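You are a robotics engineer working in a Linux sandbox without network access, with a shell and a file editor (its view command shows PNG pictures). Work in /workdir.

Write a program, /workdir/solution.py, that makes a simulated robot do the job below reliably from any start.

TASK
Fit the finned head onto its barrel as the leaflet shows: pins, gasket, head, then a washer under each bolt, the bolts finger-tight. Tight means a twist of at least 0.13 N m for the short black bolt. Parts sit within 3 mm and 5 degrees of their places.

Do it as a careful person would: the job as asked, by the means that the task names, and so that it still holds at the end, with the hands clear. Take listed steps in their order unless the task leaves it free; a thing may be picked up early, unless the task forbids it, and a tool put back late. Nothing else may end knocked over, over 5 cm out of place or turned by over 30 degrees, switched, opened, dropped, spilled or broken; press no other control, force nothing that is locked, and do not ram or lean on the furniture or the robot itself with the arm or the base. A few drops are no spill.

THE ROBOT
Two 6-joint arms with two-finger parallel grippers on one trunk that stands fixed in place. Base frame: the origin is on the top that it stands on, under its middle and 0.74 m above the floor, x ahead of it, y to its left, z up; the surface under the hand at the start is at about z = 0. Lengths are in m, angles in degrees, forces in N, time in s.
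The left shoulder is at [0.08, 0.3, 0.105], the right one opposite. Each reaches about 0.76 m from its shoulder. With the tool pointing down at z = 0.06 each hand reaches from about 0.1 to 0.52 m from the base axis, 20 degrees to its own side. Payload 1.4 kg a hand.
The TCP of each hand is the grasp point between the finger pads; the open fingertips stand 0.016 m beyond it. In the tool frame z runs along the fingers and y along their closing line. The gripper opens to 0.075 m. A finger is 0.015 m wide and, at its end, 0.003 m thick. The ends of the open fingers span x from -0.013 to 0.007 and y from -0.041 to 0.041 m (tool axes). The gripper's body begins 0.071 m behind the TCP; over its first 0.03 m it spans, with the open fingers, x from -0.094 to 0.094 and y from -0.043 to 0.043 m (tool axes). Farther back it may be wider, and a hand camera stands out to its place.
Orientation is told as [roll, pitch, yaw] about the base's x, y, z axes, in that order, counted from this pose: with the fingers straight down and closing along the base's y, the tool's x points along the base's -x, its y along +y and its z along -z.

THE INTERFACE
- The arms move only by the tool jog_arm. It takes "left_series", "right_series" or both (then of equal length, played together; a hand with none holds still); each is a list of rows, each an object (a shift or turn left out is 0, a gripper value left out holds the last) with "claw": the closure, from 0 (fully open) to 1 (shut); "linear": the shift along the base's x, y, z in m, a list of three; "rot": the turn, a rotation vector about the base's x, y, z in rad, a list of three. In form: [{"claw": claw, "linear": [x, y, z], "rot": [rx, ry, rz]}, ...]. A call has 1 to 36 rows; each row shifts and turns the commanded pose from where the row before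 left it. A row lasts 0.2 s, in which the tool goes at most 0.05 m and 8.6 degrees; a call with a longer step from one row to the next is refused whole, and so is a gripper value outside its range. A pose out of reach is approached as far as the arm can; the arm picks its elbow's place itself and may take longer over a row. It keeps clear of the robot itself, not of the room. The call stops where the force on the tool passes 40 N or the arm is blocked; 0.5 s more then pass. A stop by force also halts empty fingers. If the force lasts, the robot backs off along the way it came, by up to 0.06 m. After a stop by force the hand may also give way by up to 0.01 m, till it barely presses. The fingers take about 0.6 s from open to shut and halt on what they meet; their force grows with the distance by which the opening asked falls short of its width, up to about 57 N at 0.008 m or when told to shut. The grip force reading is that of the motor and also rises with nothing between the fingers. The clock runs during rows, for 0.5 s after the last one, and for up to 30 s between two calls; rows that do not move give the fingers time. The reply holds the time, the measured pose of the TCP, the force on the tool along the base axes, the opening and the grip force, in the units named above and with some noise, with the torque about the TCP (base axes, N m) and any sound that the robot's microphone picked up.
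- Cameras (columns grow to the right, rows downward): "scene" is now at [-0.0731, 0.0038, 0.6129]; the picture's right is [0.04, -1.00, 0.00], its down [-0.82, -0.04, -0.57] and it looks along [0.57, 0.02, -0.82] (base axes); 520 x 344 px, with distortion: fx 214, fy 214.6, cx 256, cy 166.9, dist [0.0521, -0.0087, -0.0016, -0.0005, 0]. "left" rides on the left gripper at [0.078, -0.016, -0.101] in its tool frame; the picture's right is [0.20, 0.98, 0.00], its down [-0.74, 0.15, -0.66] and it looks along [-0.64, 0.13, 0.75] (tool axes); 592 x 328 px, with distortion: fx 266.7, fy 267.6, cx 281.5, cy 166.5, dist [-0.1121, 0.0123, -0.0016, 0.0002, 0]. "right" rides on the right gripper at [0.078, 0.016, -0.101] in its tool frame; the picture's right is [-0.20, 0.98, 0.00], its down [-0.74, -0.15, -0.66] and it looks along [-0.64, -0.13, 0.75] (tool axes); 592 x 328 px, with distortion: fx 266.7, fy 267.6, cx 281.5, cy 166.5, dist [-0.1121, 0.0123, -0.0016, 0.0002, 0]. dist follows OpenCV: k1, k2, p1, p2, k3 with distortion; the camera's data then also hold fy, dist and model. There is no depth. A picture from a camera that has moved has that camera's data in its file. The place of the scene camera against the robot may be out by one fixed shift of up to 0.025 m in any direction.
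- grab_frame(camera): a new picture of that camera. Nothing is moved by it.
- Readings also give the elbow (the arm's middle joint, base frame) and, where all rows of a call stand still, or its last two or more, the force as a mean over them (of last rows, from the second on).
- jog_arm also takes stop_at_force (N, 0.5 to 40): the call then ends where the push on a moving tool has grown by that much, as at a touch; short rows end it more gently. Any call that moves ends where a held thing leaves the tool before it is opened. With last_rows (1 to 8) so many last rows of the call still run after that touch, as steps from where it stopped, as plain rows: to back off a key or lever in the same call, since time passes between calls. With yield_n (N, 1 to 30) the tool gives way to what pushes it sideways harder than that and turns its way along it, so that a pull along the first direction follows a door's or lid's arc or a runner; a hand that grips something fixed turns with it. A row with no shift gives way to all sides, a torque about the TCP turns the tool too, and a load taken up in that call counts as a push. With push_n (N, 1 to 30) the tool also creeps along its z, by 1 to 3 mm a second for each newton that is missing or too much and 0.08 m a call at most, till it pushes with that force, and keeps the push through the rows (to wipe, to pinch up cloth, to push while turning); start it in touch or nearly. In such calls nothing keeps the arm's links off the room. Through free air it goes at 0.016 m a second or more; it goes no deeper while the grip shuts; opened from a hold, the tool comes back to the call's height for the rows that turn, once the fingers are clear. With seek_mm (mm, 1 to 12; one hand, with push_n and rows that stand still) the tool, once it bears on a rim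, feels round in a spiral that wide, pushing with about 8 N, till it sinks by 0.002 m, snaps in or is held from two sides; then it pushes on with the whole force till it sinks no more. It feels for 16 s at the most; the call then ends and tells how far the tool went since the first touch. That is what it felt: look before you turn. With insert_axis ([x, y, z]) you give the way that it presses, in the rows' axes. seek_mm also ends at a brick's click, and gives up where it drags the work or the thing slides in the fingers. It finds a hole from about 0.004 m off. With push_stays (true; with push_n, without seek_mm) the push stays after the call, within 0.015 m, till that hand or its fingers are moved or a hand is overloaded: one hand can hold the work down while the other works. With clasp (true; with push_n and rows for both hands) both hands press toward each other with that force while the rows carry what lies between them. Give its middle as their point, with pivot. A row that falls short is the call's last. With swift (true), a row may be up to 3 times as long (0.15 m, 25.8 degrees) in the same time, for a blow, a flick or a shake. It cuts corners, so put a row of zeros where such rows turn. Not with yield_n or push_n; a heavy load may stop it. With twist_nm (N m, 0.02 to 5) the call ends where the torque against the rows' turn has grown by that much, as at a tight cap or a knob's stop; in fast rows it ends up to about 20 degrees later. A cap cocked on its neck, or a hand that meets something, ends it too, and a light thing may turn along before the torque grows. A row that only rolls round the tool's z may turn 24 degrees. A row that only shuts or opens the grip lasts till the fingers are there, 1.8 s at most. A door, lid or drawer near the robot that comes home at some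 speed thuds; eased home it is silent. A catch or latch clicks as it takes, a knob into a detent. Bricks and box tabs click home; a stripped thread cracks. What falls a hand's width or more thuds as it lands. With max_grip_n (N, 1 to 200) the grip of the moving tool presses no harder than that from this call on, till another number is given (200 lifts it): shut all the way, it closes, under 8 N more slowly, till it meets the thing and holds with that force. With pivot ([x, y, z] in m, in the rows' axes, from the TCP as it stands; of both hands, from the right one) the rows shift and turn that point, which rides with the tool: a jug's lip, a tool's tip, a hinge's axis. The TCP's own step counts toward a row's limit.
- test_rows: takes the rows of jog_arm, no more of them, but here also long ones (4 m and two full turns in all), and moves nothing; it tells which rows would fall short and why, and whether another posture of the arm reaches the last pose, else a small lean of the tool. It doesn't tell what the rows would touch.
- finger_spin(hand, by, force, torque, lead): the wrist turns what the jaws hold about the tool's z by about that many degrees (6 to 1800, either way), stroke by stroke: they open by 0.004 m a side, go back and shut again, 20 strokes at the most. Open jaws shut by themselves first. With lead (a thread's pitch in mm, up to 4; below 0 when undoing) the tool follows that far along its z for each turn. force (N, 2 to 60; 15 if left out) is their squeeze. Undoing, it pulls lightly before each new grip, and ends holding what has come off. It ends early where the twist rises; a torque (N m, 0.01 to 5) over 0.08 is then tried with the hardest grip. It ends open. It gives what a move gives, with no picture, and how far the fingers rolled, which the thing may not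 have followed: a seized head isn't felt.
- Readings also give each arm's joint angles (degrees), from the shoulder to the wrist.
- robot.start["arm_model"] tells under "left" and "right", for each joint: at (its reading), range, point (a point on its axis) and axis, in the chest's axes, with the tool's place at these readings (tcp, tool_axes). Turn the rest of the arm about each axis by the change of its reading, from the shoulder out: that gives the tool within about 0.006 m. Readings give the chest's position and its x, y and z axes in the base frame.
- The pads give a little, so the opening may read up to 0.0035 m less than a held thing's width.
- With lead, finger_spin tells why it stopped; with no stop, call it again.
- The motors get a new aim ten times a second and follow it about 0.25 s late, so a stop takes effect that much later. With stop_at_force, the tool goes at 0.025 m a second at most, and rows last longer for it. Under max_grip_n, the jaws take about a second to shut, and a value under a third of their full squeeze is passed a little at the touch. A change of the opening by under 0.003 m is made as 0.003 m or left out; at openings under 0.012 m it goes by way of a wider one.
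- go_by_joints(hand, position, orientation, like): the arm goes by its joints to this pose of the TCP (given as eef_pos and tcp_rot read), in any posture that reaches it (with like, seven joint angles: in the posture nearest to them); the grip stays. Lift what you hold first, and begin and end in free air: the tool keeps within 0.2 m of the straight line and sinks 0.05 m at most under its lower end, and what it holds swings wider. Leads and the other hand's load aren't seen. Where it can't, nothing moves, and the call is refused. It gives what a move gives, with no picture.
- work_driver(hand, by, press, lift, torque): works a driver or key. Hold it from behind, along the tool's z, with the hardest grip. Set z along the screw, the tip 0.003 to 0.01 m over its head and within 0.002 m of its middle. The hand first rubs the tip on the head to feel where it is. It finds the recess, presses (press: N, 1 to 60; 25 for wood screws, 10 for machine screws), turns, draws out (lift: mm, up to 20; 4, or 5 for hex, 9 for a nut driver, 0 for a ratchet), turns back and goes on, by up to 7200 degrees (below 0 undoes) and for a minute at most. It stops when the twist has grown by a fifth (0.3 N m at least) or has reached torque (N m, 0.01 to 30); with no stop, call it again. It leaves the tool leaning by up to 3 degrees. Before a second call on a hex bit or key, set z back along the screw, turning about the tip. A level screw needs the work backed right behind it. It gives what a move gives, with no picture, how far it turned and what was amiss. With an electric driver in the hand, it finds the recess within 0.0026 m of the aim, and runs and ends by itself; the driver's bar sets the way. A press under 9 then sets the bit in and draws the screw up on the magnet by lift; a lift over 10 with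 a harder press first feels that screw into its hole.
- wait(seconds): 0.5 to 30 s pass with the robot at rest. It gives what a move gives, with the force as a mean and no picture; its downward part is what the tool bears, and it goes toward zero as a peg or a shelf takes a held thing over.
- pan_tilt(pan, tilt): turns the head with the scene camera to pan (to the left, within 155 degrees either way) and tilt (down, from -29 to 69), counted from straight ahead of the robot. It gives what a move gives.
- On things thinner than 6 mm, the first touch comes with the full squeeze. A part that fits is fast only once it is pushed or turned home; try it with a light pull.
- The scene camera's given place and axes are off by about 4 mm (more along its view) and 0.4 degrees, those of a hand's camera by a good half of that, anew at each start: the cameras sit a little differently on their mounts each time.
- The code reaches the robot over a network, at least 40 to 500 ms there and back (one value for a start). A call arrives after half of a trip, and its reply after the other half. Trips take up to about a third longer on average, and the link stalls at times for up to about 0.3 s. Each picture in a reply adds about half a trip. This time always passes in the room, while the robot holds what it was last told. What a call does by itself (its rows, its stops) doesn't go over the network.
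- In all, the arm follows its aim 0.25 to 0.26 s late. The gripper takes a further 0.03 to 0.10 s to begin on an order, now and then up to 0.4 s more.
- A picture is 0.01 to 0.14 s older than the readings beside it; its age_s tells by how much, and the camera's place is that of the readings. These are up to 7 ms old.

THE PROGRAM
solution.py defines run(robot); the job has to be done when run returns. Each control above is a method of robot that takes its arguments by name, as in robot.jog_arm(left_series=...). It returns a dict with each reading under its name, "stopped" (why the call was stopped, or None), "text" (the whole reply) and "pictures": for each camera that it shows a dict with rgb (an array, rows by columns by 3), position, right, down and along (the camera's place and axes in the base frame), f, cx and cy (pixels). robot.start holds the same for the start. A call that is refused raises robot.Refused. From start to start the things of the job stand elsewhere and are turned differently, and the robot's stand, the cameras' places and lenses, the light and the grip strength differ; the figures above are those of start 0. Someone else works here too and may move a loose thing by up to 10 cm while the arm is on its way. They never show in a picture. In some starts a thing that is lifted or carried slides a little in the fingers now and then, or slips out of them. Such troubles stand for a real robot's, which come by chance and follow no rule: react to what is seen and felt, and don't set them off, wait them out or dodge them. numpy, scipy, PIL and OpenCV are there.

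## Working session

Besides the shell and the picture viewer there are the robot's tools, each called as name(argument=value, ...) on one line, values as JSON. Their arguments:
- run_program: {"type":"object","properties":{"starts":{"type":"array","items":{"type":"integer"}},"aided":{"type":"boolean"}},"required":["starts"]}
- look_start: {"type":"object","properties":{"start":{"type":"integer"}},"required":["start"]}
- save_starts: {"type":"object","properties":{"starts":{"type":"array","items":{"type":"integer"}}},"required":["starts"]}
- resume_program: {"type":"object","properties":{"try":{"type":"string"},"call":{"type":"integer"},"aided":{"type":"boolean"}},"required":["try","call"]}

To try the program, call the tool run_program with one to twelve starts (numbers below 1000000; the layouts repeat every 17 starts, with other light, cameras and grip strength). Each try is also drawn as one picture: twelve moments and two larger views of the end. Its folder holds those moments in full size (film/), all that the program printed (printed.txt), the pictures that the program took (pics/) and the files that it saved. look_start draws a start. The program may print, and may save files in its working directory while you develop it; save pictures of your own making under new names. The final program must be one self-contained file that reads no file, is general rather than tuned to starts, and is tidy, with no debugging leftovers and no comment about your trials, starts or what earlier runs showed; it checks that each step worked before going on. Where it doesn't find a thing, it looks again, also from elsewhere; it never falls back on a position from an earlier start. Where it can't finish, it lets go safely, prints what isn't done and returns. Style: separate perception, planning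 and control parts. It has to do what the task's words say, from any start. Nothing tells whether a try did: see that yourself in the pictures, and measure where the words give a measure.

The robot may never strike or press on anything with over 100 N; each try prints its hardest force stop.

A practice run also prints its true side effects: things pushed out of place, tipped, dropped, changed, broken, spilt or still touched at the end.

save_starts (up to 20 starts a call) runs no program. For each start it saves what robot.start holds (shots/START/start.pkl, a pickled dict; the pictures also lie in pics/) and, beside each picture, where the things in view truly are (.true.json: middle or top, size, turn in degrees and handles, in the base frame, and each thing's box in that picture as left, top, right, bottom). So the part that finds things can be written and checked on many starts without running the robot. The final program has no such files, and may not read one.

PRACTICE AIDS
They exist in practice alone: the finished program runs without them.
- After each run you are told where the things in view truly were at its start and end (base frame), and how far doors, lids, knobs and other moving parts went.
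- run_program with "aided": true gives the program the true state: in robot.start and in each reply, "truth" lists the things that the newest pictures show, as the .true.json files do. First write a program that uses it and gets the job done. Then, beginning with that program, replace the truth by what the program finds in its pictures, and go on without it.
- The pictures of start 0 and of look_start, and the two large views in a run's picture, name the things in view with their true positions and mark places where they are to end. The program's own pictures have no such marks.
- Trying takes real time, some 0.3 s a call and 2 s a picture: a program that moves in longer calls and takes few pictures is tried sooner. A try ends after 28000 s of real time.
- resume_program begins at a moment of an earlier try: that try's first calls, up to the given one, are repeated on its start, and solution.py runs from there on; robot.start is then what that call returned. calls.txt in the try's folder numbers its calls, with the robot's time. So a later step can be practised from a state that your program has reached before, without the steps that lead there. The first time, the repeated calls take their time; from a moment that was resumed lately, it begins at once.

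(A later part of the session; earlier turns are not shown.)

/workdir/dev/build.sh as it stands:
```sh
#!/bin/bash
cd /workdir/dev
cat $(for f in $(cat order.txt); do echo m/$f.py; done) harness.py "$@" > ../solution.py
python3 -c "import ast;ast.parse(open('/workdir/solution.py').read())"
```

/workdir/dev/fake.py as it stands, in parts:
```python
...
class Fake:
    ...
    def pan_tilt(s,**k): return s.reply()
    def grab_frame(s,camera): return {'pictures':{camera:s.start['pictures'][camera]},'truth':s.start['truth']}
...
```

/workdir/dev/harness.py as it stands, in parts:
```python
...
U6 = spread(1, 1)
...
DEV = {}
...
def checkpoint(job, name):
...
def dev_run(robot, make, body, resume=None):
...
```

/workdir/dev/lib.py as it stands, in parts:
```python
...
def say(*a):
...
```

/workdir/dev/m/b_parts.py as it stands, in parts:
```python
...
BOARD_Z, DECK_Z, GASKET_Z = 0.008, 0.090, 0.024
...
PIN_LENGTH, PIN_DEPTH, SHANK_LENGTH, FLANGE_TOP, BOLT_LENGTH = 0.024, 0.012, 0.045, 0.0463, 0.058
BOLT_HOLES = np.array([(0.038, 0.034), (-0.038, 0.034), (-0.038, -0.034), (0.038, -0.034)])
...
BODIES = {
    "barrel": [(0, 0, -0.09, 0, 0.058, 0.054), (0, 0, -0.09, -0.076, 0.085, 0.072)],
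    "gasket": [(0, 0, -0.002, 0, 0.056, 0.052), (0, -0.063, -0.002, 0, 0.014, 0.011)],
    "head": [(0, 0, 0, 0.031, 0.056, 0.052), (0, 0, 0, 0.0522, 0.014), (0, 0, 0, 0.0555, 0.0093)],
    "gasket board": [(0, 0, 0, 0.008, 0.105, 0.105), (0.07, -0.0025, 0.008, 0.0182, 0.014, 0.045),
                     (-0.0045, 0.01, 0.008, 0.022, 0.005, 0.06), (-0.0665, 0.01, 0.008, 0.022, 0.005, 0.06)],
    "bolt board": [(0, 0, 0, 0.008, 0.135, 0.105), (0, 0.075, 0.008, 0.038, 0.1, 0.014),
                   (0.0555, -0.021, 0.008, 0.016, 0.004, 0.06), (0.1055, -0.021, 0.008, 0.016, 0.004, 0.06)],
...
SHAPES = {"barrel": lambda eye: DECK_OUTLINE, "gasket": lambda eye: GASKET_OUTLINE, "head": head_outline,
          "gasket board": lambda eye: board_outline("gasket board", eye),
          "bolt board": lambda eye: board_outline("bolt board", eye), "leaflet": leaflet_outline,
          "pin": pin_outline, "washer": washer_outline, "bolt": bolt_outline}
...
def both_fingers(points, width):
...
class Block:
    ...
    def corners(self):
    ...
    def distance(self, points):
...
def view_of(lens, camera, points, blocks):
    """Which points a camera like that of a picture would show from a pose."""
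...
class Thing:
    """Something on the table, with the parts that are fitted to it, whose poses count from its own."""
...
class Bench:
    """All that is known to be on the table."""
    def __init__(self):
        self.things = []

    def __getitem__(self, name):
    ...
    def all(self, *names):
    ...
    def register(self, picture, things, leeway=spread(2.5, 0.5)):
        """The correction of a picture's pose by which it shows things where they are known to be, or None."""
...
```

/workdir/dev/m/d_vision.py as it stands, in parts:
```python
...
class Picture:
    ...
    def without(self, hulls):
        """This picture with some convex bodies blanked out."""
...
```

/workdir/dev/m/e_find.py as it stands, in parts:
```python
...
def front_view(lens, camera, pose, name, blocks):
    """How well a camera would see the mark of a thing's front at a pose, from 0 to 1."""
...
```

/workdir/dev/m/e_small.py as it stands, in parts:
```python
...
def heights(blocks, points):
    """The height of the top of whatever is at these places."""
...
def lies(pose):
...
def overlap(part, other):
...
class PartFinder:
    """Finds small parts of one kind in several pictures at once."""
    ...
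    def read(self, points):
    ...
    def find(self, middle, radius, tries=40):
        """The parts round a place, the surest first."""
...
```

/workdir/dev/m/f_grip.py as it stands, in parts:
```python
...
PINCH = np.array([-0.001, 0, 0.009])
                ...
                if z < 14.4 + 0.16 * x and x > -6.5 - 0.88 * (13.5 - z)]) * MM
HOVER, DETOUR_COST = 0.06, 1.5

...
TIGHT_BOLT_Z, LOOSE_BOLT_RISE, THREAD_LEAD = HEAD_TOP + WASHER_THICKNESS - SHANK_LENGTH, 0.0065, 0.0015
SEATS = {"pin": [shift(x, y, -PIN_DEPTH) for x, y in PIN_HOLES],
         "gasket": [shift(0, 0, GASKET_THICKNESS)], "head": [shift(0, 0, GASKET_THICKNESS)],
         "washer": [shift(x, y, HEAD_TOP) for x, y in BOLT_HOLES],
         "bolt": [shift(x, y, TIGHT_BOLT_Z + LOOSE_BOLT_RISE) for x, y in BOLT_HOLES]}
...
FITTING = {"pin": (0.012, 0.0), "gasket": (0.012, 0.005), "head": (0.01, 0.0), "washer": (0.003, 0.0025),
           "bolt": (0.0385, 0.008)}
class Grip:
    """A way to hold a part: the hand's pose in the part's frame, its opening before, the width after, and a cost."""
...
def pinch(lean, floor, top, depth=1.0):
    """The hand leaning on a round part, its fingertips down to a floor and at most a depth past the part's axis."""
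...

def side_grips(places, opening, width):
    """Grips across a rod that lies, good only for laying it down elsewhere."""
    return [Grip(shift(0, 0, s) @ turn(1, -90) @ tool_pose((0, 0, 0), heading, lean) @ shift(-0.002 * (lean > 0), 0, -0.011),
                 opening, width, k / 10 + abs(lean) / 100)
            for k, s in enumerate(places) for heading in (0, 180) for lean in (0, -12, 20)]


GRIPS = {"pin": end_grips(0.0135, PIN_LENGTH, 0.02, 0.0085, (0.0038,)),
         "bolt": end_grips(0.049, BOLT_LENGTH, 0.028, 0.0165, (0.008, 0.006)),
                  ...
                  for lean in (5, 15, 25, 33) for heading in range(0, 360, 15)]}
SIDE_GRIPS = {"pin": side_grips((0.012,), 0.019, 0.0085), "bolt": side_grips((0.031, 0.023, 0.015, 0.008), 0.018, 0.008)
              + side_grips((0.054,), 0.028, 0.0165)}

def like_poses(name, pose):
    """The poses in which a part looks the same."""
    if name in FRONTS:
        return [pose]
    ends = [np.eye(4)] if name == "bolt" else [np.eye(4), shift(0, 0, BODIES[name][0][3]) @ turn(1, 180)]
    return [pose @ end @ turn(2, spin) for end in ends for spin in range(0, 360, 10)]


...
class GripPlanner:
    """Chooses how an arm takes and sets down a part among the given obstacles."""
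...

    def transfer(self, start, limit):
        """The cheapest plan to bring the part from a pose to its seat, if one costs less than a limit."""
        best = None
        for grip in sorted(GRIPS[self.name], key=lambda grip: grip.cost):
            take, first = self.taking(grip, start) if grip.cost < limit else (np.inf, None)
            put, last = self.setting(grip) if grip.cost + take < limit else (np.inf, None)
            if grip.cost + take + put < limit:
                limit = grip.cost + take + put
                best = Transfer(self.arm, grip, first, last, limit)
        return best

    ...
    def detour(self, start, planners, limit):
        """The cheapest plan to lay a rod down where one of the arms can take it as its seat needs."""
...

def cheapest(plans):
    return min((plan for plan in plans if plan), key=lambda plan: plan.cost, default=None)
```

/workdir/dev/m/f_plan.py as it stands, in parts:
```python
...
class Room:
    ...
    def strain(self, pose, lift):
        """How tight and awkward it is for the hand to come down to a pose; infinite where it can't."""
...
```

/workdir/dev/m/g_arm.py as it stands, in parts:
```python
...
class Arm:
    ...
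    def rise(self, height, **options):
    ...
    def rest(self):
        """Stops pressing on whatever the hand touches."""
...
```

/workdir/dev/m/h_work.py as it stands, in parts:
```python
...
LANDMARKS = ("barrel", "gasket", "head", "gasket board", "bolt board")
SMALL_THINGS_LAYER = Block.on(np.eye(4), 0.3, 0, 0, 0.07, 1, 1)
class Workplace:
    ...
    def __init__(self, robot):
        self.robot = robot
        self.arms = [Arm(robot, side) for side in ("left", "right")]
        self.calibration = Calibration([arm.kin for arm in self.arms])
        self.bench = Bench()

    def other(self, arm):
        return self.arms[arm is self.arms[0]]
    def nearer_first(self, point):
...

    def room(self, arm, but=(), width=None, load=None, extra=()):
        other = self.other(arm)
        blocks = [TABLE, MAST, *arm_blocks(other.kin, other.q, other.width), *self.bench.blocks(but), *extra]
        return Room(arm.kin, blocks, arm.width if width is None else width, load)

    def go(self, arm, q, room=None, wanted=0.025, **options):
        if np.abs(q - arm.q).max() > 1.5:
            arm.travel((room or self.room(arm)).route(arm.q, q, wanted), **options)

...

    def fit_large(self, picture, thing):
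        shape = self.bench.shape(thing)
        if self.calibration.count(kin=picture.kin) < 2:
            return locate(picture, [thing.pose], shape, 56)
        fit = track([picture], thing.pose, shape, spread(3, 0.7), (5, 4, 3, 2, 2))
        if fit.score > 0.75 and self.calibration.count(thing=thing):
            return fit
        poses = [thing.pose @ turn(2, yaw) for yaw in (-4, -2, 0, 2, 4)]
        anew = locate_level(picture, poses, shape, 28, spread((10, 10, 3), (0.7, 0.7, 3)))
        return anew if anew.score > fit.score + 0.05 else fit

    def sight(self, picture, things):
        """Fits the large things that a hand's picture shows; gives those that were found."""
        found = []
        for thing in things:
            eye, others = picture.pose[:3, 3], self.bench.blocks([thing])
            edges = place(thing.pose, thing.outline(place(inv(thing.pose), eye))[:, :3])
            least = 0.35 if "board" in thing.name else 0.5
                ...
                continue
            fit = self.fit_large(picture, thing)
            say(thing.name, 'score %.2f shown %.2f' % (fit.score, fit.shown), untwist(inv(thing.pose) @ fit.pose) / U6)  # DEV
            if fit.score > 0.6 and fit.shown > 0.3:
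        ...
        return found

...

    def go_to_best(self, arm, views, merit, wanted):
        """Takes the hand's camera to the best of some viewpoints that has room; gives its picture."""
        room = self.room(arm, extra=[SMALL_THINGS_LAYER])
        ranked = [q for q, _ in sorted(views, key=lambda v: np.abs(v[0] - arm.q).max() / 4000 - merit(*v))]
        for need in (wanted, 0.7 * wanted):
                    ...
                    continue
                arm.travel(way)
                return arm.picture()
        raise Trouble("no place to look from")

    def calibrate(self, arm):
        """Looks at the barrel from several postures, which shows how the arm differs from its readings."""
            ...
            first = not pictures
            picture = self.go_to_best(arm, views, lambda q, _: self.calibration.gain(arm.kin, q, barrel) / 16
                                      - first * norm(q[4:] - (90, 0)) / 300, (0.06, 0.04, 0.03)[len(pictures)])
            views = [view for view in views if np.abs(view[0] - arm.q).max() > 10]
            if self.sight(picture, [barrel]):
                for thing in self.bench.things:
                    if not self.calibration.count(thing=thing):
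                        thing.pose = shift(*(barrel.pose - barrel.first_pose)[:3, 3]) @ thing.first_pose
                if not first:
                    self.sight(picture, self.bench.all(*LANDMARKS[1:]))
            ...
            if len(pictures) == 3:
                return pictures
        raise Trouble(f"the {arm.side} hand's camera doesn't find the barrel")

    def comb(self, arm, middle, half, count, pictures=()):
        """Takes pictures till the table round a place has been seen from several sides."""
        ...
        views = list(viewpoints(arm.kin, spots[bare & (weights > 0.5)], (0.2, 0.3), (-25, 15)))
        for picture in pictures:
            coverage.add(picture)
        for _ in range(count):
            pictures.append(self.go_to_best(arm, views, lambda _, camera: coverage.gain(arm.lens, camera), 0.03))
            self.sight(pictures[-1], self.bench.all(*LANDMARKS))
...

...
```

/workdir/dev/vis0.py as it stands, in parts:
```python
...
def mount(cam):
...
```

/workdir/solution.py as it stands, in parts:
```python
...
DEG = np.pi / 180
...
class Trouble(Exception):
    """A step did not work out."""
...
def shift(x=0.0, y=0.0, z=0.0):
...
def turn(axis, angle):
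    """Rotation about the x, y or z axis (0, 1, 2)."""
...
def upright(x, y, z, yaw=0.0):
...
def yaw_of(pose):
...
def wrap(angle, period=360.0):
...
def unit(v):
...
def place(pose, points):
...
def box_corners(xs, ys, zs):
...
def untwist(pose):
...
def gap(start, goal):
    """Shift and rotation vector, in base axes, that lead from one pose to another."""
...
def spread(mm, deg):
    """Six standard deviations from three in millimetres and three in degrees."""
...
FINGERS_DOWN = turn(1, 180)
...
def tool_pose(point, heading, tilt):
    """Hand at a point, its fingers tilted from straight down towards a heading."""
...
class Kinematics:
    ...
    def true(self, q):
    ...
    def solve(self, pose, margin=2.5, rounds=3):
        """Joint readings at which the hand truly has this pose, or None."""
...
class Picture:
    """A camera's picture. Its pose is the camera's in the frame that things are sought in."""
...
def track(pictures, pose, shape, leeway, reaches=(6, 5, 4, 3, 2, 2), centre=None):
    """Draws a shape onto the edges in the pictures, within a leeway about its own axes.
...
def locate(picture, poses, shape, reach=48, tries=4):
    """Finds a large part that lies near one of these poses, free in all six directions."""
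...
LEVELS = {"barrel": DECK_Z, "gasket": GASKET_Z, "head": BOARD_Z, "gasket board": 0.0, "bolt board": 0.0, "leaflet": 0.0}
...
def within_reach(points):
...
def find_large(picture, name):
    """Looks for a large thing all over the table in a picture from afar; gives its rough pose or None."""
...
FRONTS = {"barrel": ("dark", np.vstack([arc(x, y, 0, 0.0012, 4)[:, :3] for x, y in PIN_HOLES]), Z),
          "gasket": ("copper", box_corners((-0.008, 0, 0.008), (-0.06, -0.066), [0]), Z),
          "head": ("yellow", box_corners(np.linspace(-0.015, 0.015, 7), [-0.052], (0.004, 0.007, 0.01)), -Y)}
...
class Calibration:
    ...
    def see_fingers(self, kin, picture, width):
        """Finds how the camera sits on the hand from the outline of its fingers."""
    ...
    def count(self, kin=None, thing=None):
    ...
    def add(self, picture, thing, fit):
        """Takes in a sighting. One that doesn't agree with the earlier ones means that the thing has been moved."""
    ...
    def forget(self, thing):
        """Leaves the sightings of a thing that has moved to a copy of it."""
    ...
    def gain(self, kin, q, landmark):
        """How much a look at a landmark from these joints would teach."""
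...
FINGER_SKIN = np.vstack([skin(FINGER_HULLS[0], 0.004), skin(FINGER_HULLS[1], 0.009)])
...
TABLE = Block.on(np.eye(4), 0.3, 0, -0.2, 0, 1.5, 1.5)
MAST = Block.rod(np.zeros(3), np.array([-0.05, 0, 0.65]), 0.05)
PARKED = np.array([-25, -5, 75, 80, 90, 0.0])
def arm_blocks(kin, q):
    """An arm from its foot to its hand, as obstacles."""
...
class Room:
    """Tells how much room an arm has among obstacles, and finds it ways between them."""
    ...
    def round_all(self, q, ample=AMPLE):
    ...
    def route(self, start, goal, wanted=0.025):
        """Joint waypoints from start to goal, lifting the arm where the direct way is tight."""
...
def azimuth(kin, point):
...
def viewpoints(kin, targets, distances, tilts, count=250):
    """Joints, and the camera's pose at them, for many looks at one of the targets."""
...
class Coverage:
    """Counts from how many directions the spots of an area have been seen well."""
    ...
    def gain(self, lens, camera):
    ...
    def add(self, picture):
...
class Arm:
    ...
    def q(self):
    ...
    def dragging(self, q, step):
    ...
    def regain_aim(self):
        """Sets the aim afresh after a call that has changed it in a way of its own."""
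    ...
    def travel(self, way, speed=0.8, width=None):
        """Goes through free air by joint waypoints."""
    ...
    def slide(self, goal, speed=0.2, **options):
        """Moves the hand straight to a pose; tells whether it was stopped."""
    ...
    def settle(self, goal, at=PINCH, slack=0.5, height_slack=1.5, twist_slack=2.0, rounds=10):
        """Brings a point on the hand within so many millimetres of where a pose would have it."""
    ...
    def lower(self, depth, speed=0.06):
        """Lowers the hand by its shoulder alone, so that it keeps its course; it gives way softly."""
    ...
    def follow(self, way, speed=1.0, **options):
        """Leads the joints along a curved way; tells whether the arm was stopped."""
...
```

View /workdir/v/a.png

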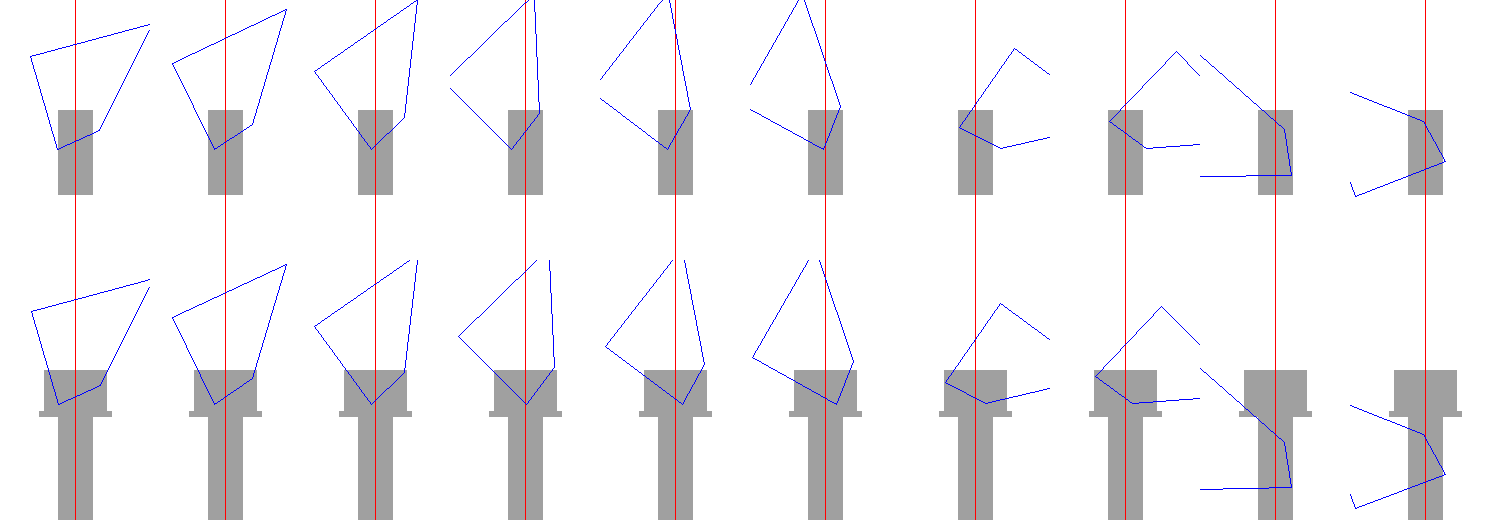

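```bash
cd /workdir/dev; python3 - <<'E'
s=open('m/f_grip.py').read()
a=s.index('def side_grips'); b=s.index('GRIPS = {')
s=s[:a]+'''def side_grips(name, places, opening, width):
    """Grips across a rod that lies, good only for laying it down elsewhere."""
    grips = [Grip(shift(0, 0, s) @ turn(1, -90) @ tool_pose((0, 0, 0), heading, lean) @ shift(-0.002 * (lean > 0), 0, -0.011),
                  opening, width, k / 10 + abs(lean) / 100)
             for k, s in enumerate(places) for heading in (0, 180) for lean in (0, -12, 20)]
    shut, body = np.vstack(both_fingers(FINGER_SKIN, width + 0.003)), Thing(name, np.eye(4)).blocks()
    return [grip for grip in grips if min(block.distance(place(grip.pose, shut)).min() for block in body) > 0]


'''+s[b:]
a=s.index('SIDE_GRIPS = {'); b=s.index('def like_poses')
s=s[:a]+'''SIDE_GRIPS = {"pin": side_grips("pin", (0.012,), 0.019, 0.0085),
              "bolt": side_grips("bolt", (0.029, 0.022, 0.015, 0.008), 0.018, 0.008) + side_grips("bolt", (0.056,), 0.028, 0.0165)}


'''+s[b:]
s=s.replace('''def cheapest(plans):''','''def spinning(kin, blocks, top):
    """The cost, the lean and the first and last heading of the best strokes for turning a bolt with its top here."""
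    room, headings, best = Room(kin, blocks, SPIN_OPENING), azimuth(kin, top) + np.arange(105, -106, -15), (np.inf,)
    for lean in (6, 13, 20, 27, 34, 41):
        strains = [room.strain(spin_pose(top, heading, lean), 0.03) for heading in headings]
        for steps in (8, 12):
            for k in range(len(headings) - steps):
                cost = max(strains[k:k + steps + 1]) + lean / 30 + 0.3 * (steps == 8)
                best = min(best, (cost, lean, headings[k], headings[k + steps]))
    return best


def spin_pose(top, heading, lean):
    return upright(*top, heading) @ pinch(lean, -0.008, 0)


def cheapest(plans):''')
s=s.replace("HOVER, DETOUR_COST = 0.06, 1.5","HOVER, SPIN_OPENING, DETOUR_COST = 0.06, 0.029, 1.5")
open('m/f_grip.py','w').write(s)

s=open('m/h_work.py').read()
a=s.index('    def go(self'); b=s.index('    def fit_large')
s=s[:a]+'''    def go(self, arm, q, but=(), **options):
        """Leads an arm through free air; sends the other one to its rest if that is in the way."""
        if np.abs(q - arm.q).max() < 1.5:
            return
        other, width = self.other(arm), max(arm.width, options.get("width") or 0)
        if other.part is None and Room(arm.kin, arm_blocks(other.kin, other.q, other.width), width).round_all(q) < 0.02:
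            self.park(other)
        try:
            way = self.room(arm, but, width).route(arm.q, q)
        except Trouble:
            if other.part is not None or np.abs(other.q - PARKED).max() < 5:
                raise
            other.travel(self.room(other).route(other.q, PARKED))
            way = self.room(arm, but, width).route(arm.q, q)
        arm.travel(way, **options)

    def park(self, arm):
        self.go(arm, PARKED)

    def aligned_picture(self, arm, things, hulls=()):
        """A picture by which the hand's pose has been set right against known things, and whether that worked."""
        picture = arm.picture()
        correction = self.bench.register(picture.without(hulls), things)
        if correction is not None:
            picture.pose, arm.fix = correction @ picture.pose, correction @ arm.fix
        return picture, correction is not None

    # -- the large things

    def scene_pictures(self):
        for pan, tilt in ((0, 55), (25, 60), (-25, 60), (0, 42)):
            self.robot.pan_tilt(pan=pan, tilt=tilt)
            picture = Picture(self.robot.grab_frame(camera="scene")["pictures"]["scene"])
            picture.pose = shift(*self.scene_offset) @ picture.pose
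            yield picture

    def find_from_afar(self, names):
        """Finds large things roughly with the scene camera, whose place is set right by what is known."""
        poses = {}
        for picture in self.scene_pictures():
            known = [thing for thing in self.bench.all(*LANDMARKS) if thing.name not in names]
            if known:
                correction = self.bench.register(picture, known, spread(6, 0.4))
                picture.pose = picture.pose if correction is None else correction @ picture.pose
            elif "barrel" not in poses:
                barrel = find_large(picture, "barrel")
                self.scene_offset[2] = 0 if barrel is None else DECK_Z - barrel[2, 3]
                picture.pose = shift(*self.scene_offset) @ picture.pose
            for name in names:
                pose = None if name in poses else find_large(picture, name)
                if pose is not None:
                    poses[name] = upright(*pose[:2, 3], LEVELS[name], yaw_of(pose))
            if len(poses) == len(names):
                return poses
        raise Trouble("not found: " + ", ".join(name for name in names if name not in poses))

'''+s[b:]
s=s.replace('''        self.bench = Bench()

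''','''        self.bench, self.scene_offset = Bench(), np.zeros(3)

''')
s=s.replace('''    def room(self, arm, but=(), width=None, load=None, extra=()):
        other = self.other(arm)
        blocks = [TABLE, MAST, *arm_blocks(other.kin, other.q, other.width), *self.bench.blocks(but), *extra]
        return Room(arm.kin, blocks, arm.width if width is None else width, load)
''','''    def obstacles(self, arm, but=(), other_at=None):
        other = self.other(arm)
        return [TABLE, MAST, *arm_blocks(other.kin, other.q if other_at is None else other_at, other.width),
                *self.bench.blocks(but)]

    def room(self, arm, but=(), width=0.0, extra=()):
        load = arm.part and np.vstack([block.corners() for block in arm.part.blocks()])
        return Room(arm.kin, [*self.obstacles(arm, but), SMALL_THINGS_LAYER, *extra], max(arm.width, width), load)
''')
s=s.replace('''    def go_to_best(self, arm, views, merit, wanted):
        """Takes the hand's camera to the best of some viewpoints that has room; gives its picture."""
        room = self.room(arm, extra=[SMALL_THINGS_LAYER])
''','''    def go_to_best(self, arm, views, merit, wanted, extra=()):
        """Takes the hand's camera to the best of some viewpoints that has room."""
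        room = self.room(arm, extra=extra)
''')
s=s.replace('''                arm.travel(way)
                return arm.picture()
''','''                return arm.travel(way) if np.abs(q - arm.q).max() > 1 else None
''')
s=s.replace('''            picture = self.go_to_best(arm, views, lambda q, _: self.calibration.gain(arm.kin, q, barrel) / 16
                                      - first * norm(q[4:] - (90, 0)) / 300, (0.06, 0.04, 0.03)[len(pictures)])
''','''            self.go_to_best(arm, views, lambda q, _: self.calibration.gain(arm.kin, q, barrel) / 16
                            - first * norm(q[4:] - (90, 0)) / 300, (0.06, 0.04, 0.03)[len(pictures)])
            picture = arm.picture()
''')
s=s.replace('''                for thing in self.bench.things:
                    if not self.calibration.count(thing=thing):
                        thing.pose = shift(*(barrel.pose - barrel.first_pose)[:3, 3]) @ thing.first_pose
''','''                self.scene_offset[:2] = (barrel.pose - barrel.first_pose)[:2, 3]
                for thing in self.bench.things:
                    if not self.calibration.count(thing=thing):
                        thing.pose = shift(*self.scene_offset[:2]) @ thing.first_pose
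''')
a=s.index('    def comb(')
s=s[:a]+'''    def make_sure_of_front(self, thing):
        """Looks at a thing from further sides till it is plain which way its front points."""
        for arm in self.nearer_first(thing.pose[:3, 3]) * 2:
            if thing.front_evidence > 0.45:
                return
            others = self.bench.blocks([thing])
            edges = place(thing.pose, thing.outline(Z)[::5, :3])

            def merit(_, camera):
                fronts = [front_view(arm.lens, camera, thing.pose @ turn(2, yaw), thing.name, others) for yaw in (0, 180)]
                return max(fronts) + 2 * min(view_of(arm.lens, camera, edges, others).mean(), 0.8)
            self.park(self.other(arm))
            views = [view for view in viewpoints(arm.kin, [edges.mean(0)], (0.17, 0.3), (-10, 45))
                     if np.abs(view[0] - arm.q).max() > 15]
            self.go_to_best(arm, views, merit, 0.03)
            self.sight(arm.picture(), self.bench.all(*LANDMARKS))
        if thing.front_evidence < 0.15:
            raise Trouble(f"the front of the {thing.name} can't be made out")

    def find_again(self, thing):
        """Finds a large thing that isn't where it was."""
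        for arm in self.arms:
            self.park(arm)
        pose = self.find_from_afar([thing.name])[thing.name]
        self.calibration.forget(thing)
        thing.pose = thing.first_pose = pose
        thing.front_evidence = 0.0
        self.make_sure_of_front(thing)

    # -- the small parts

    def comb(self, arm, middle, half, count, pictures=(), calibrating=False):
        """Takes pictures till the table round a place has been seen from several sides."""
        grid = box_corners(*[np.arange(-h - 0.1, h + 0.101, 0.02) for h in half], [0])
        weights = np.exp(-norm(np.maximum(np.abs(grid[:, :2]) - half, 0), axis=1) / 0.08)
        spots, blocks, pictures = place(middle, grid), self.bench.blocks(), list(pictures)
        tops = heights([block for thing in self.bench.all(*LANDMARKS) for block in thing.blocks()], spots)
        spots[:, 2] = tops + 0.012
        weights = weights * within_reach(spots) * np.where(tops > 0.037, 3, 1) * (tops < 0.0385)
        spots, weights = spots[weights > 0], weights[weights > 0]
        coverage = Coverage(spots, weights, blocks)
        views = list(viewpoints(arm.kin, spots[weights > 0.5 * min(weights.max(), 1)], (0.2, 0.3), (-25, 15)))
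        for picture in pictures:
            coverage.add(picture)
        for _ in range(count):
            self.go_to_best(arm, views, lambda _, camera: coverage.gain(arm.lens, camera), 0.03)
            pictures.append(arm.picture())
            if calibrating:
                self.sight(pictures[-1], self.bench.all(*LANDMARKS))
            coverage.add(pictures[-1])
        for picture in pictures:
            picture.pose = picture.kin.true(picture.q) @ picture.kin.mount
        return pictures

    def align(self, pictures):
        for picture in pictures:
            picture.pose = picture.kin.true(picture.q) @ picture.kin.mount
            correction = self.bench.register(picture, self.bench.all(*LANDMARKS), spread(2, 0.5))
            picture.pose = picture.pose if correction is None else correction @ picture.pose

    def missing(self, name):
        """How many parts of a kind are neither fitted nor known to lie somewhere."""
        fitted = [part for part in self.bench["barrel"].fitted if part.name == name]
        return len(SEATS[name]) - len(fitted) - len(self.bench.all(name))

    def note_parts(self, name, pictures, middle, radius):
        """Adds the parts that some pictures show round a place to what is known."""
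        for part in PartFinder(name, pictures, self.bench).find(middle, radius):
            known = self.bench.all(name) + self.bench.disproved
            say('   candidate', name, '%.2f' % part.trust, part.middle * 1e3, 'L' * lies(part.pose), dev_miss(part)) if part.trust > 0.55 else None  # DEV
            if part.trust > 0.62 and self.missing(name) > 0 and not any(overlap(part, other) for other in known):
                self.bench.things.append(part)

    def search_for(self, name, last_seen):
        """Looks for missing parts: round where one was last, then all over the table."""
        wanted = self.missing(name)
        tiles = sorted(box_corners((0.3, 0.46), (-0.42, -0.21, 0, 0.21, 0.42), [0]), key=lambda p: norm(p - last_seen))
        for middle in [last_seen * (1, 1, 0)] + tiles:
            arm = self.nearer_first(middle)[0]
            self.park(self.other(arm))
            pictures = self.comb(arm, shift(*middle), (0.09, 0.09), 4)
            self.align(pictures)
            self.note_parts(name, pictures, middle, 0.2)
            if self.missing(name) < wanted:
                return
        raise Trouble(f"a {name} is nowhere to be found")

    def survey(self):
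        """Calibrates the arms and finds everything."""
        for arm in self.arms:
            self.calibration.see_fingers(arm.kin, arm.picture(self.robot.start["pictures"][arm.side]), arm.width)
            arm.travel([PARKED])
            self.calibration.see_fingers(arm.kin, arm.picture(), arm.width)
            arm.grip(0.026)
            arm.picture()
        poses = self.find_from_afar(list(LEVELS))
        self.bench.things = [Thing(name, poses[name]) for name in LEVELS]
        pictures = {}
        for arm, name in zip(self.arms, ("gasket board", "bolt board")):
            seen = self.calibrate(arm)
            pictures[name] = self.comb(arm, self.bench[name].pose, BODIES[name][0][4:], 6, seen, calibrating=True)
            self.park(arm)
        self.bench["leaflet"].pose = self.find_from_afar(["leaflet"])["leaflet"]
        for board, names in (("gasket board", ["pin"]), ("bolt board", ["washer", "bolt"])):
            self.align(pictures[board])
            for name in names:
                self.note_parts(name, pictures[board], self.bench[board].pose[:3, 3], 0.26)
        for name in FRONTS:
            self.make_sure_of_front(self.bench[name])
'''
s=s.replace('''        for picture in pictures:
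            picture.pose = picture.kin.true(picture.q) @ picture.kin.mount
        return pictures
''','''        return pictures
''')
open('m/h_work.py','w').write(s)
s=open('m/b_parts.py').read()
s=s.replace('''        self.things = []
''','''        self.things, self.disproved = [], []
''')
open('m/b_parts.py','w').write(s)
E
cat > m/i_job.py <<'E'


# ---------------------------------------------------------------- control: the job

GRIP_FORCE = {"pin": 35, "gasket": 35, "head": 200, "washer": 22, "bolt": 45}
# How near its mark a part is brought before it is lowered, and how far off its seat it may end (sideways, up, tilted).
AIM_SLACK = {"pin": 0.5, "gasket": 0.45, "head": 0.45, "washer": 0.6, "bolt": 0.45}
SEAT_SLACK = {"pin": (1.5, 1.8, 4), "gasket": (2, 1.8, 2), "head": (2, 1.6, 1.5), "washer": (1.8, 1.8, 5), "bolt": (2.5, 4.5, 5)}
TIGHT_TWIST = 0.33


class Job(Workplace):
    """Fits the parts one by one, and checks each."""

    def __init__(self, robot):
        super().__init__(robot)
        self.last_seen, self.posts = {}, {}

    # -- taking a part

    def plan(self, name, seat):
        """The loose part that is easiest to bring to a seat, and the plan for it."""
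        if not self.bench.all(name):
            self.search_for(name, self.last_seen.get(name, self.bench["gasket board" if name == "pin" else "bolt board"].pose[:3, 3]))
        goal, plans = self.bench["barrel"].pose @ seat, []
        for part in self.bench.all(name):
            planners = [GripPlanner(arm, name, goal, self.obstacles(arm, [part], PARKED)) for arm in self.nearer_first(part.pose[:3, 3])]
            plans.append((part, planners))
        best, limit = None, 25
        for kind in ("transfer", "detour"):
            for part, planners in plans:
                for planner in planners:
                    plan = planner.transfer(part.pose, limit) if kind == "transfer" else planner.detour(part.pose, planners, limit)
                    if plan:
                        best, limit = (part, plan), plan.cost - 0.3
        if best is None:
            raise Trouble(f"no grip reaches the {name}")
        say('PLAN', name, best[1].arm.side, 'cost %.1f' % best[1].cost, 'detour' * best[1].is_detour, 'at', best[0].middle * 1e3, 'tilt %.0f -> %.0f' % tuple(np.arcsin(-(p @ best[1].grip.pose)[2, 0]) / DEG for p in (best[1].start, best[1].goal)))  # DEV
        return best

    def look_again(self, part, pictures):
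        """Where pictures from close by show a loose part to be now, or None."""
        if part.name in FRONTS:
            shape, leeway = self.bench.shape(part), spread(4, 1.5)
            fit = track(pictures, part.pose, shape, leeway, (8, 6, 4, 3, 2, 2))
            fit = fit if fit.score > 0.7 else locate(pictures[-1], [part.pose], shape, 40)
            say('   look', part.name, 'score %.2f shown %.2f' % (fit.score, fit.shown), untwist(inv(part.pose) @ fit.pose) / U6)  # DEV
            return fit.pose if fit.score > 0.6 and fit.shown > 0.25 else None
        finder = PartFinder(part.name, pictures, self.bench)
        others = [other for other in self.bench.all(part.name) if other is not part]
        found = [finder.fit(part.pose, 0.15)] + finder.find(part.middle, 0.021, 8)
        found = max((new for new in found if not any(overlap(new, other) for other in others)), key=lambda new: new.trust, default=None)
        say('   look', part.name, 'trust %.2f' % found.trust, (found.middle - part.middle) * 1e3, dev_miss(found))  # DEV
        return found.pose if found and found.trust > 0.55 else None

    def lose(self, part, place_seen):
        """Notes that a part isn't where it was taken to be."""
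        if part.name in FRONTS:
            self.find_again(part)
        else:
            self.bench.things.remove(part)
            self.last_seen[part.name] = place_seen

    def approach(self, part, plan):
        """Brings the open hand round a part, looking twice on the way; tells whether the plan still holds."""
        arm, grip, pictures = plan.arm, plan.grip, []
        landmarks = [thing for thing in self.bench.all(*LANDMARKS) if thing is not part]
        self.go(arm, arm.kin.solve(shift(0, 0, HOVER) @ plan.start @ grip.pose, 0.5), width=max(grip.opening, 0.045))
        for height in (0.022, 0):
            pictures.append(self.aligned_picture(arm, landmarks)[0])
            pose = self.look_again(part, pictures)
            if pose is None:
                arm.rise(HOVER - 0.022) if height == 0 else None
                self.lose(part, part.middle)
                return False
            part.pose = pose
            start = min(like_poses(part.name, pose), key=lambda p: norm(p - plan.start))
            change, plan.start = gap(plan.start, start), start
            if height and (norm(change[:3]) > 0.005 or norm(change[3:]) > 10 * DEG):
                return False
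            hand = start @ grip.pose
            if height:
                arm.slide(shift(0, 0, height) @ hand, 0.3, width=grip.opening)
            else:
                arm.settle(shift(0, 0, arm.pose[2, 3] - hand[2, 3]) @ hand, slack=1.2, height_slack=4, twist_slack=3, rounds=4)
                arm.slide(hand)
                arm.settle(hand, slack=1.0, height_slack=0.9, twist_slack=3, rounds=4)
                say('   at grip', gap(hand, arm.pose) / U6, 'F', arm.force)  # DEV
        return True

    def holds(self, arm, grip):
        return grip.width - 0.004 < arm.width < grip.width + 0.005

    def take(self, part, plan):
        arm, grip = plan.arm, plan.grip
        arm.grip(0, GRIP_FORCE[part.name])
        say('   gripped', arm.width)  # DEV
        if not self.holds(arm, grip):
            arm.grip(grip.opening)
            arm.rise(HOVER)
            raise Trouble(f"the fingers didn't close on the {part.name} as planned")
        self.bench.things.remove(part)
        self.calibration.forget(part)
        self.last_seen[part.name] = part.middle
        part.pose, arm.part = inv(grip.pose), part
        arm.rise(HOVER)
        self.check_hold(plan)

    def check_hold(self, plan):
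        if plan.arm.width < plan.grip.width - 0.005 or plan.arm.width < 0.004:
            raise Trouble(f"the {plan.arm.part.name} has slipped out of the fingers")

    def let_go(self, arm, opening, height):
        part, arm.part = arm.part, None
        part.pose = arm.pose @ part.pose
        arm.rest()
        arm.grip(opening)
        arm.rise(height)
        return part

    def lay_down(self, plan):
        """Lays the part in hand on the free spot of a detour."""
        arm = plan.arm
        hand = plan.goal @ inv(arm.part.pose)
        self.go(arm, arm.kin.solve(shift(0, 0, HOVER) @ hand, 0.5))
        self.check_hold(plan)
        self.aligned_picture(arm, self.bench.all(*LANDMARKS), [b.corners() for b in arm.part.blocks(arm.pose)])
        arm.slide(shift(0, 0, 0.006) @ hand)
        arm.lower(0.009)
        part = self.let_go(arm, plan.grip.opening, HOVER)
        part.pose = shift(*(part.middle - Thing(part.name, plan.goal).middle)[:2]) @ plan.goal
        self.bench.things.append(part)

    def fetch(self, name, seat):
        """Takes a part in hand in such a way that it can be fitted; gives the plan."""
        for _ in range(8):
            part, plan = self.plan(name, seat)
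            if self.approach(part, plan):
                self.take(part, plan)
                if not plan.is_detour:
                    return plan
                self.lay_down(plan)
        raise Trouble(f"no hold was got on a {name}")

    # -- fitting it

    def post_watcher(self, arm, hand):
        """Sets the other arm's camera where it will see the part in hand over the stack, across this hand's own view."""
        watcher, barrel, part = self.other(arm), self.bench["barrel"], arm.part
        worker = arm_blocks(arm.kin, arm.kin.solve(hand, 0), arm.width)
        pose, own_eye, things = hand @ part.pose, place(hand, arm.kin.mount[:3, 3]), self.bench.blocks([barrel])
        stack = place(barrel.pose, barrel.outline(Z)[::8, :3])
        marks = place(pose, SHAPES[part.name](Z)[::8, :3] if part.name in FRONTS else CORES[part.name][:3])
        if watcher not in self.posts:
            self.posts[watcher] = list(viewpoints(watcher.kin, [barrel.pose[:3, 3] + 0.03 * Z], (0.17, 0.3), (-5, 55), 700))

        def merit(q, camera):
            sight = marks.mean(0) - camera[:3, 3]
            across = abs(np.cross(unit(sight * (1, 1, 0)), unit((marks.mean(0) - own_eye) * (1, 1, 0)))[2])
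            return (2 * view_of(watcher.lens, camera, marks, worker + self.bench.blocks()).mean()
                    + 2 * min(view_of(watcher.lens, camera, stack, things).mean(), 0.85)
                    + (part.name not in FRONTS) * across - 4 * norm(sight) - 1.5 * abs(unit(sight)[2] + 0.65)
                    + 0.12 * (q is here[0]))
        here = watcher.q, watcher.kin.true(watcher.q) @ watcher.kin.mount
        views = self.posts[watcher] + [here]
        for _ in range(3):
            self.go_to_best(watcher, views, merit, 0.03, worker)
            if self.aligned_picture(watcher, [barrel], arm.hulls() + [b.corners() for b in part.blocks(arm.pose)])[1]:
                say('   watcher merit %.2f' % merit(0, watcher.pose @ watcher.kin.mount), 'dist %.3f' % norm(marks.mean(0) - place(watcher.pose, watcher.kin.mount[:3, 3])))  # DEV
                return
            views = [view for view in views if np.abs(view[0] - watcher.q).max() > 20]
        raise Trouble("the barrel isn't where it was")

    def both_pictures(self, arm, part):
        """The pictures of both hands of a part over the stack."""
        hulls = [block.corners() for block in part.blocks()]
        own = arm.picture() if part.name in FRONTS else self.aligned_picture(arm, [self.bench["barrel"]], hulls)[0]
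        body = [block.corners() for block in arm_blocks(arm.kin, arm.q, arm.width)[3:6]]
        return own, self.other(arm).picture().without(arm.hulls() + body)

    def measure(self, arm):
        """Finds how the part sits in the hand."""
        part = arm.part
        pictures = self.both_pictures(arm, Thing(part.name, arm.pose @ part.pose))
        pose, pivot = arm.pose @ part.pose, place(inv(part.pose), PINCH)
        shape = self.bench.shape(Thing(part.name, pose))
        if part.name in FRONTS:
            fit = track(pictures[:1], pose, shape, spread(3, 2), (8, 6, 4, 3, 2, 2), pivot=pivot)
            fit = fit if fit.score > 0.7 else locate(pictures[0], [pose], shape, 40)
            say('   own fit %.2f %.2f' % (fit.score, fit.shown), untwist(inv(pose) @ fit.pose) / U6)  # DEV
            fit = track(pictures[1:], fit.pose, shape, spread(2, 0.6), (4, 3, 2, 2), pivot=pivot)
        else:
            leeway = spread((2.5, 1.2, 2.5), (3, 6, 0.01))
            fit = track(pictures, pose, shape, leeway, pivot=pivot)
            if fit.score < 0.7:
                slips = [shift(*pivot + (x, 0, z)) @ turn(1, pitch) @ shift(*-pivot)
                         for x in (0, -0.004, 0.004) for z in (0, -0.004, 0.004) for pitch in (0, -8, 8, -18, 18)]
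                fits = [track(pictures, pose @ slip, shape, leeway, (4, 3, 2, 2), pivot=pivot) for slip in slips]
                fit = max(fits + [fit], key=lambda f: f.support - 0.02 * norm(untwist(inv(pose) @ f.pose) / leeway.clip(0.002)))
        say('   measure', part.name, 'score %.2f shown %.2f' % (fit.score, fit.shown), untwist(inv(pose) @ fit.pose) / U6, dev_miss(Thing(part.name, fit.pose)))  # DEV
        if fit.score > 0.45:
            part.pose = inv(arm.pose) @ fit.pose
        return fit.score > 0.45

    def line_up(self, plan, height):
        """Brings the part straight over its seat, at a height, by what both cameras see."""
        arm, part = plan.arm, plan.arm.part
        slack, mark = AIM_SLACK[part.name], shift(0, 0, height) @ plan.goal
        for _ in range(5):
            arm.settle(mark @ inv(part.pose), part.pose[:3, 3], slack, 1.2, 0.45 if part.name in FRONTS else 6)
            self.check_hold(plan)
            if not self.measure(arm):
                raise Trouble(f"the {part.name} isn't seen in the hand")
            miss = gap(arm.pose @ part.pose, mark) / spread(1, 1)
            say('   miss', miss)  # DEV
            if norm(miss[:2]) < slack + 0.15 and abs(miss[2]) < 2 and norm(miss[3:5]) < 2 and (part.name not in FRONTS or abs(miss[5]) < 0.6):
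                return

    def height_over_seat(self, plan):
        return (plan.arm.pose @ plan.arm.part.pose)[2, 3] - plan.goal[2, 3]

    def fit_in(self, plan):
        """Carries the part in hand to its seat, lowers it in and lets go."""
        arm, part = plan.arm, plan.arm.part
        entry, release = FITTING[part.name]

        def hand(height):
            return shift(0, 0, height) @ plan.goal @ inv(part.pose)
        self.post_watcher(arm, hand(entry + 0.004))
        self.go(arm, arm.kin.solve(hand(entry + 0.022), 0), speed=0.5 if part.name == "head" else 0.7)
        self.check_hold(plan)
        self.measure(arm)
        for _ in range(4):
            arm.slide(hand(entry + 0.0045))
            self.line_up(plan, entry + 0.0035)
            arm.lower(self.height_over_seat(plan) - max(release, entry - 0.012) + 0.0035 * (part.name != "washer"))
            say('   lowered to %.1f' % (self.height_over_seat(plan) * 1e3), 'F', arm.force, (arm.pose @ part.pose - plan.goal)[:2, 3] * 1e3)  # DEV
            if self.height_over_seat(plan) < max(release + 0.003, entry - 0.007):
                if part.name == "bolt":
                    arm.rise(release - self.height_over_seat(plan))
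                return self.let_go(arm, plan.grip.opening, 0.04)
        raise Trouble(f"the {part.name} doesn't go in")

    def inspect(self, arm, name, goal):
        """The pose of a part near its seat as both cameras see it, or None."""
        part = Thing(name, goal)
        pictures, shape = self.both_pictures(arm, part), self.bench.shape(Thing(name, goal))
        pictures = pictures[1:] if name in FRONTS else pictures
        shape = SHAPES[name] if name in FRONTS else self.above_stack(name, goal)
        leeway = spread(2, (1, 1, 1 if name in FRONTS else 0.01))
        fits = [track(pictures, shift(0, 0, up) @ goal, shape, leeway, (4, 3, 2, 2)) for up in np.arange(0, FITTING[name][0], 0.003)]
        fit = max(fits, key=lambda f: f.support)
        say('   inspect', name, 'score %.2f shown %.2f' % (fit.score, fit.shown), gap(goal, fit.pose) / U6, dev_miss(Thing(name, fit.pose)))  # DEV
        return fit.pose if fit.score > 0.5 else None

    def above_stack(self, name, goal):
        """The shape of a part without what is sunk in the stack."""
        sunk = {"pin": PIN_DEPTH + 0.001, "washer": -1, "bolt": FITTING["bolt"][0] + 0.004}[name]

        def outline(eye):
            edges = SHAPES[name](eye)
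            return edges[edges[:, 2] > sunk]
        return outline

    @staticmethod
    def is_seated(name, pose, goal):
        miss, (sideways, up, tilt) = gap(goal, pose) / spread(1, 1), SEAT_SLACK[name]
        return norm(miss[:2]) < sideways and abs(miss[2]) < up and norm(miss[3:5]) < tilt

    def recover(self):
        """Frees the hands after a mishap."""
        raise Trouble("stop")

    def install(self, name, seat):
        barrel = self.bench["barrel"]
        for _ in range(6):
            try:
                aim = seat
                if name == "bolt":
                    washer = min((p for p in barrel.fitted if p.name == "washer"), key=lambda p: norm((p.pose - seat)[:2, 3]))
                    aim = shift(*(washer.pose - seat)[:2, 3] / 2) @ seat
                plan = self.fetch(name, aim)
                part = self.fit_in(plan)
            except Trouble as trouble:
                print(f"trying again, because {trouble}")
                self.recover()
                continue
            goal = barrel.pose @ seat
            pose = self.inspect(plan.arm, name, goal)
            if pose is not None and self.is_seated(name, pose, goal):
                offset = (inv(goal) @ pose)[:2, 3] * (name == "washer")
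                barrel.fitted.append(Thing(name, shift(*offset) @ seat))
                return
            print(f"trying again, because the {name} isn't on its seat")
            part.pose = part.pose if pose is None else pose
            self.bench.things.append(part)
        raise Trouble(f"a {name} could not be fitted")

    # -- turning the bolts

    def tighten(self, bolt):
        """Turns a bolt down stroke by stroke till it is tight."""
        barrel = self.bench["barrel"]
        top = place(barrel.pose @ bolt.pose, BOLT_LENGTH * Z)
        barrel.fitted.remove(bolt)
        plans = [(spinning(arm.kin, self.obstacles(arm, other_at=PARKED), top - LOOSE_BOLT_RISE * Z), k) for k, arm in enumerate(self.arms)]
        barrel.fitted.append(bolt)
        (cost, *strokes), k = min(plans)
        if not strokes:
            raise Trouble("no arm can turn a bolt")
        arm, (lean, first, last) = self.arms[k], strokes
        say('SPIN', arm.side, 'cost %.1f' % cost, lean, first - last)  # DEV
        self.park(self.other(arm))
        self.go(arm, arm.kin.solve(spin_pose(top + 0.03 * Z, first, lean), 0), width=SPIN_OPENING)
        self.aligned_picture(arm, [barrel])
        arm.slide(spin_pose(top, first, lean))
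        turned, heading = 0.0, first

        def pose(at):
            return spin_pose(top - Z * min(turned / 360 * THREAD_LEAD, LOOSE_BOLT_RISE), at, lean)

        def sweep(start, end, **options):
            return arm.follow([arm.solve(pose(at)) for at in np.linspace(start, end, int(abs(end - start) / 7.4) + 2)], **options)

        def heading_now():
            return last + wrap(yaw_of(arm.pose @ FINGERS_DOWN) - last - 90) + 90

        while turned < 3600:
            arm.settle(pose(first), slack=1.8, height_slack=1.3, twist_slack=8, rounds=3)
            arm.grip(0, 32)
            if not 0.013 < arm.width < 0.022:
                raise Trouble("the fingers don't hold the bolt's head")
            stopped = sweep(first, last, twist_nm=0.2)
            turned += first - heading_now()
            say('   stroke', '%.0f' % turned, stopped, 'w', arm.width, 'Tz', arm.torque[2], (place(arm.pose, PINCH) - place(pose(heading_now()), PINCH)) * 1e3, 'F', arm.force)  # DEV
            if (stopped or turned > 2000) and heading_now() > last + 15 and self.is_tight(arm, pose, heading_now()):
                break
            arm.grip(SPIN_OPENING)
            arm.regain_aim()
            sweep(heading_now(), first)
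        else:
            raise Trouble("a bolt doesn't get tight")
        arm.grip(SPIN_OPENING)
        arm.rise(0.04)
        bolt.pose = shift(0, 0, -LOOSE_BOLT_RISE) @ bolt.pose

    def is_tight(self, arm, pose, heading):
        """Turns on in small steps with the hardest grip; tells whether the twist rises as at a tight bolt."""
        arm.grip(0)
        arm.regain_aim()
        start, ahead = arm.reading, arm.solve(pose(heading - 10)) - arm.solve(pose(heading))
        for share in np.arange(0.1, 1.6, 0.1):
            arm.run([arm.dragging(start + share * ahead, ahead)] * 2)
            say('      twist', arm.torque[2], 'turned %.1f' % (arm.reading - start)[5], arm.width)  # DEV
            if arm.torque[2] > TIGHT_TWIST:
                arm.rest()
                return True
        return False
E
echo "a_geom c_kin d_vision b_parts e_find e_small e_calib f_plan f_grip g_arm h_work i_job" > order.txt
cat >> harness.py <<'E'


DEVN = {'pin': 'locating pin', 'washer': 'thick washer', 'bolt': 'short black bolt', 'head': 'finned cylinder head', 'gasket': 'copper head gasket'}
def dev_miss(part):
    """believed minus true, in mm, with the barrel's own offset taken out"""
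    r = DEV['robot']; T = [o for o in r.truth or [] if 'yaw' in o]
    for o in T:
        if o['name'] == 'finned cylinder barrel': DEV['barrel'] = o
    C = [o for o in T if o['name'] == DEVN[part.name]]
    if not C or 'barrel' not in DEV: return ''
    b = DEV['barrel']; W = upright(*b['centre'][:2], DECK_Z, b['yaw']); B = r.job.bench['barrel'].pose
    mid = place(part.pose, {'gasket': (0, -.011, -.001), 'head': (0, 0, .028)}[part.name]) if part.name in FRONTS else part.middle
    mid = place(W @ inv(B), mid) if norm((mid - B[:3, 3])[:2]) < 0.08 else mid + (W - B)[:3, 3]
    o = min(C, key=lambda o: norm(o['centre'] - mid))
    return '{vs true %s tilt %s}' % (((mid - o['centre']) * 1e3).round(1), o['tilt'])


STEPS = [(n, k) for n in ('pin', 'gasket', 'head', 'washer', 'bolt') for k in range(len(SEATS[n]))] + [('spin', k) for k in (0, 2, 1, 3)]
def dev_steps(j, first=0, last=99):
    for i, (n, k) in list(enumerate(STEPS))[first:last]:
        say('=====', i, n, k)
        if n == 'spin': j.tighten(min((p for p in j.bench['barrel'].fitted if p.name == 'bolt'), key=lambda p: norm(p.pose[:2, 3] - BOLT_HOLES[k])))
        else: j.install(n, SEATS[n][k])
        checkpoint(j, 's%d' % (i + 1))
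E
cat > x11.py <<'E'


def body(j):
    j.survey(); checkpoint(j, 's0'); dev_steps(j, 0, 4)


def run(robot): dev_run(robot, Job, body)
E
./build.sh x11.py; python3 -c "
exec(open('lib.py').read()); print({k:len(v) for k,v in SIDE_GRIPS.items()})"; python3 -m pyflakes ../solution.py 2>&1 | head
```

```text
{'pin': 6, 'bolt': 29}
python3.13: No module named pyflakes
```

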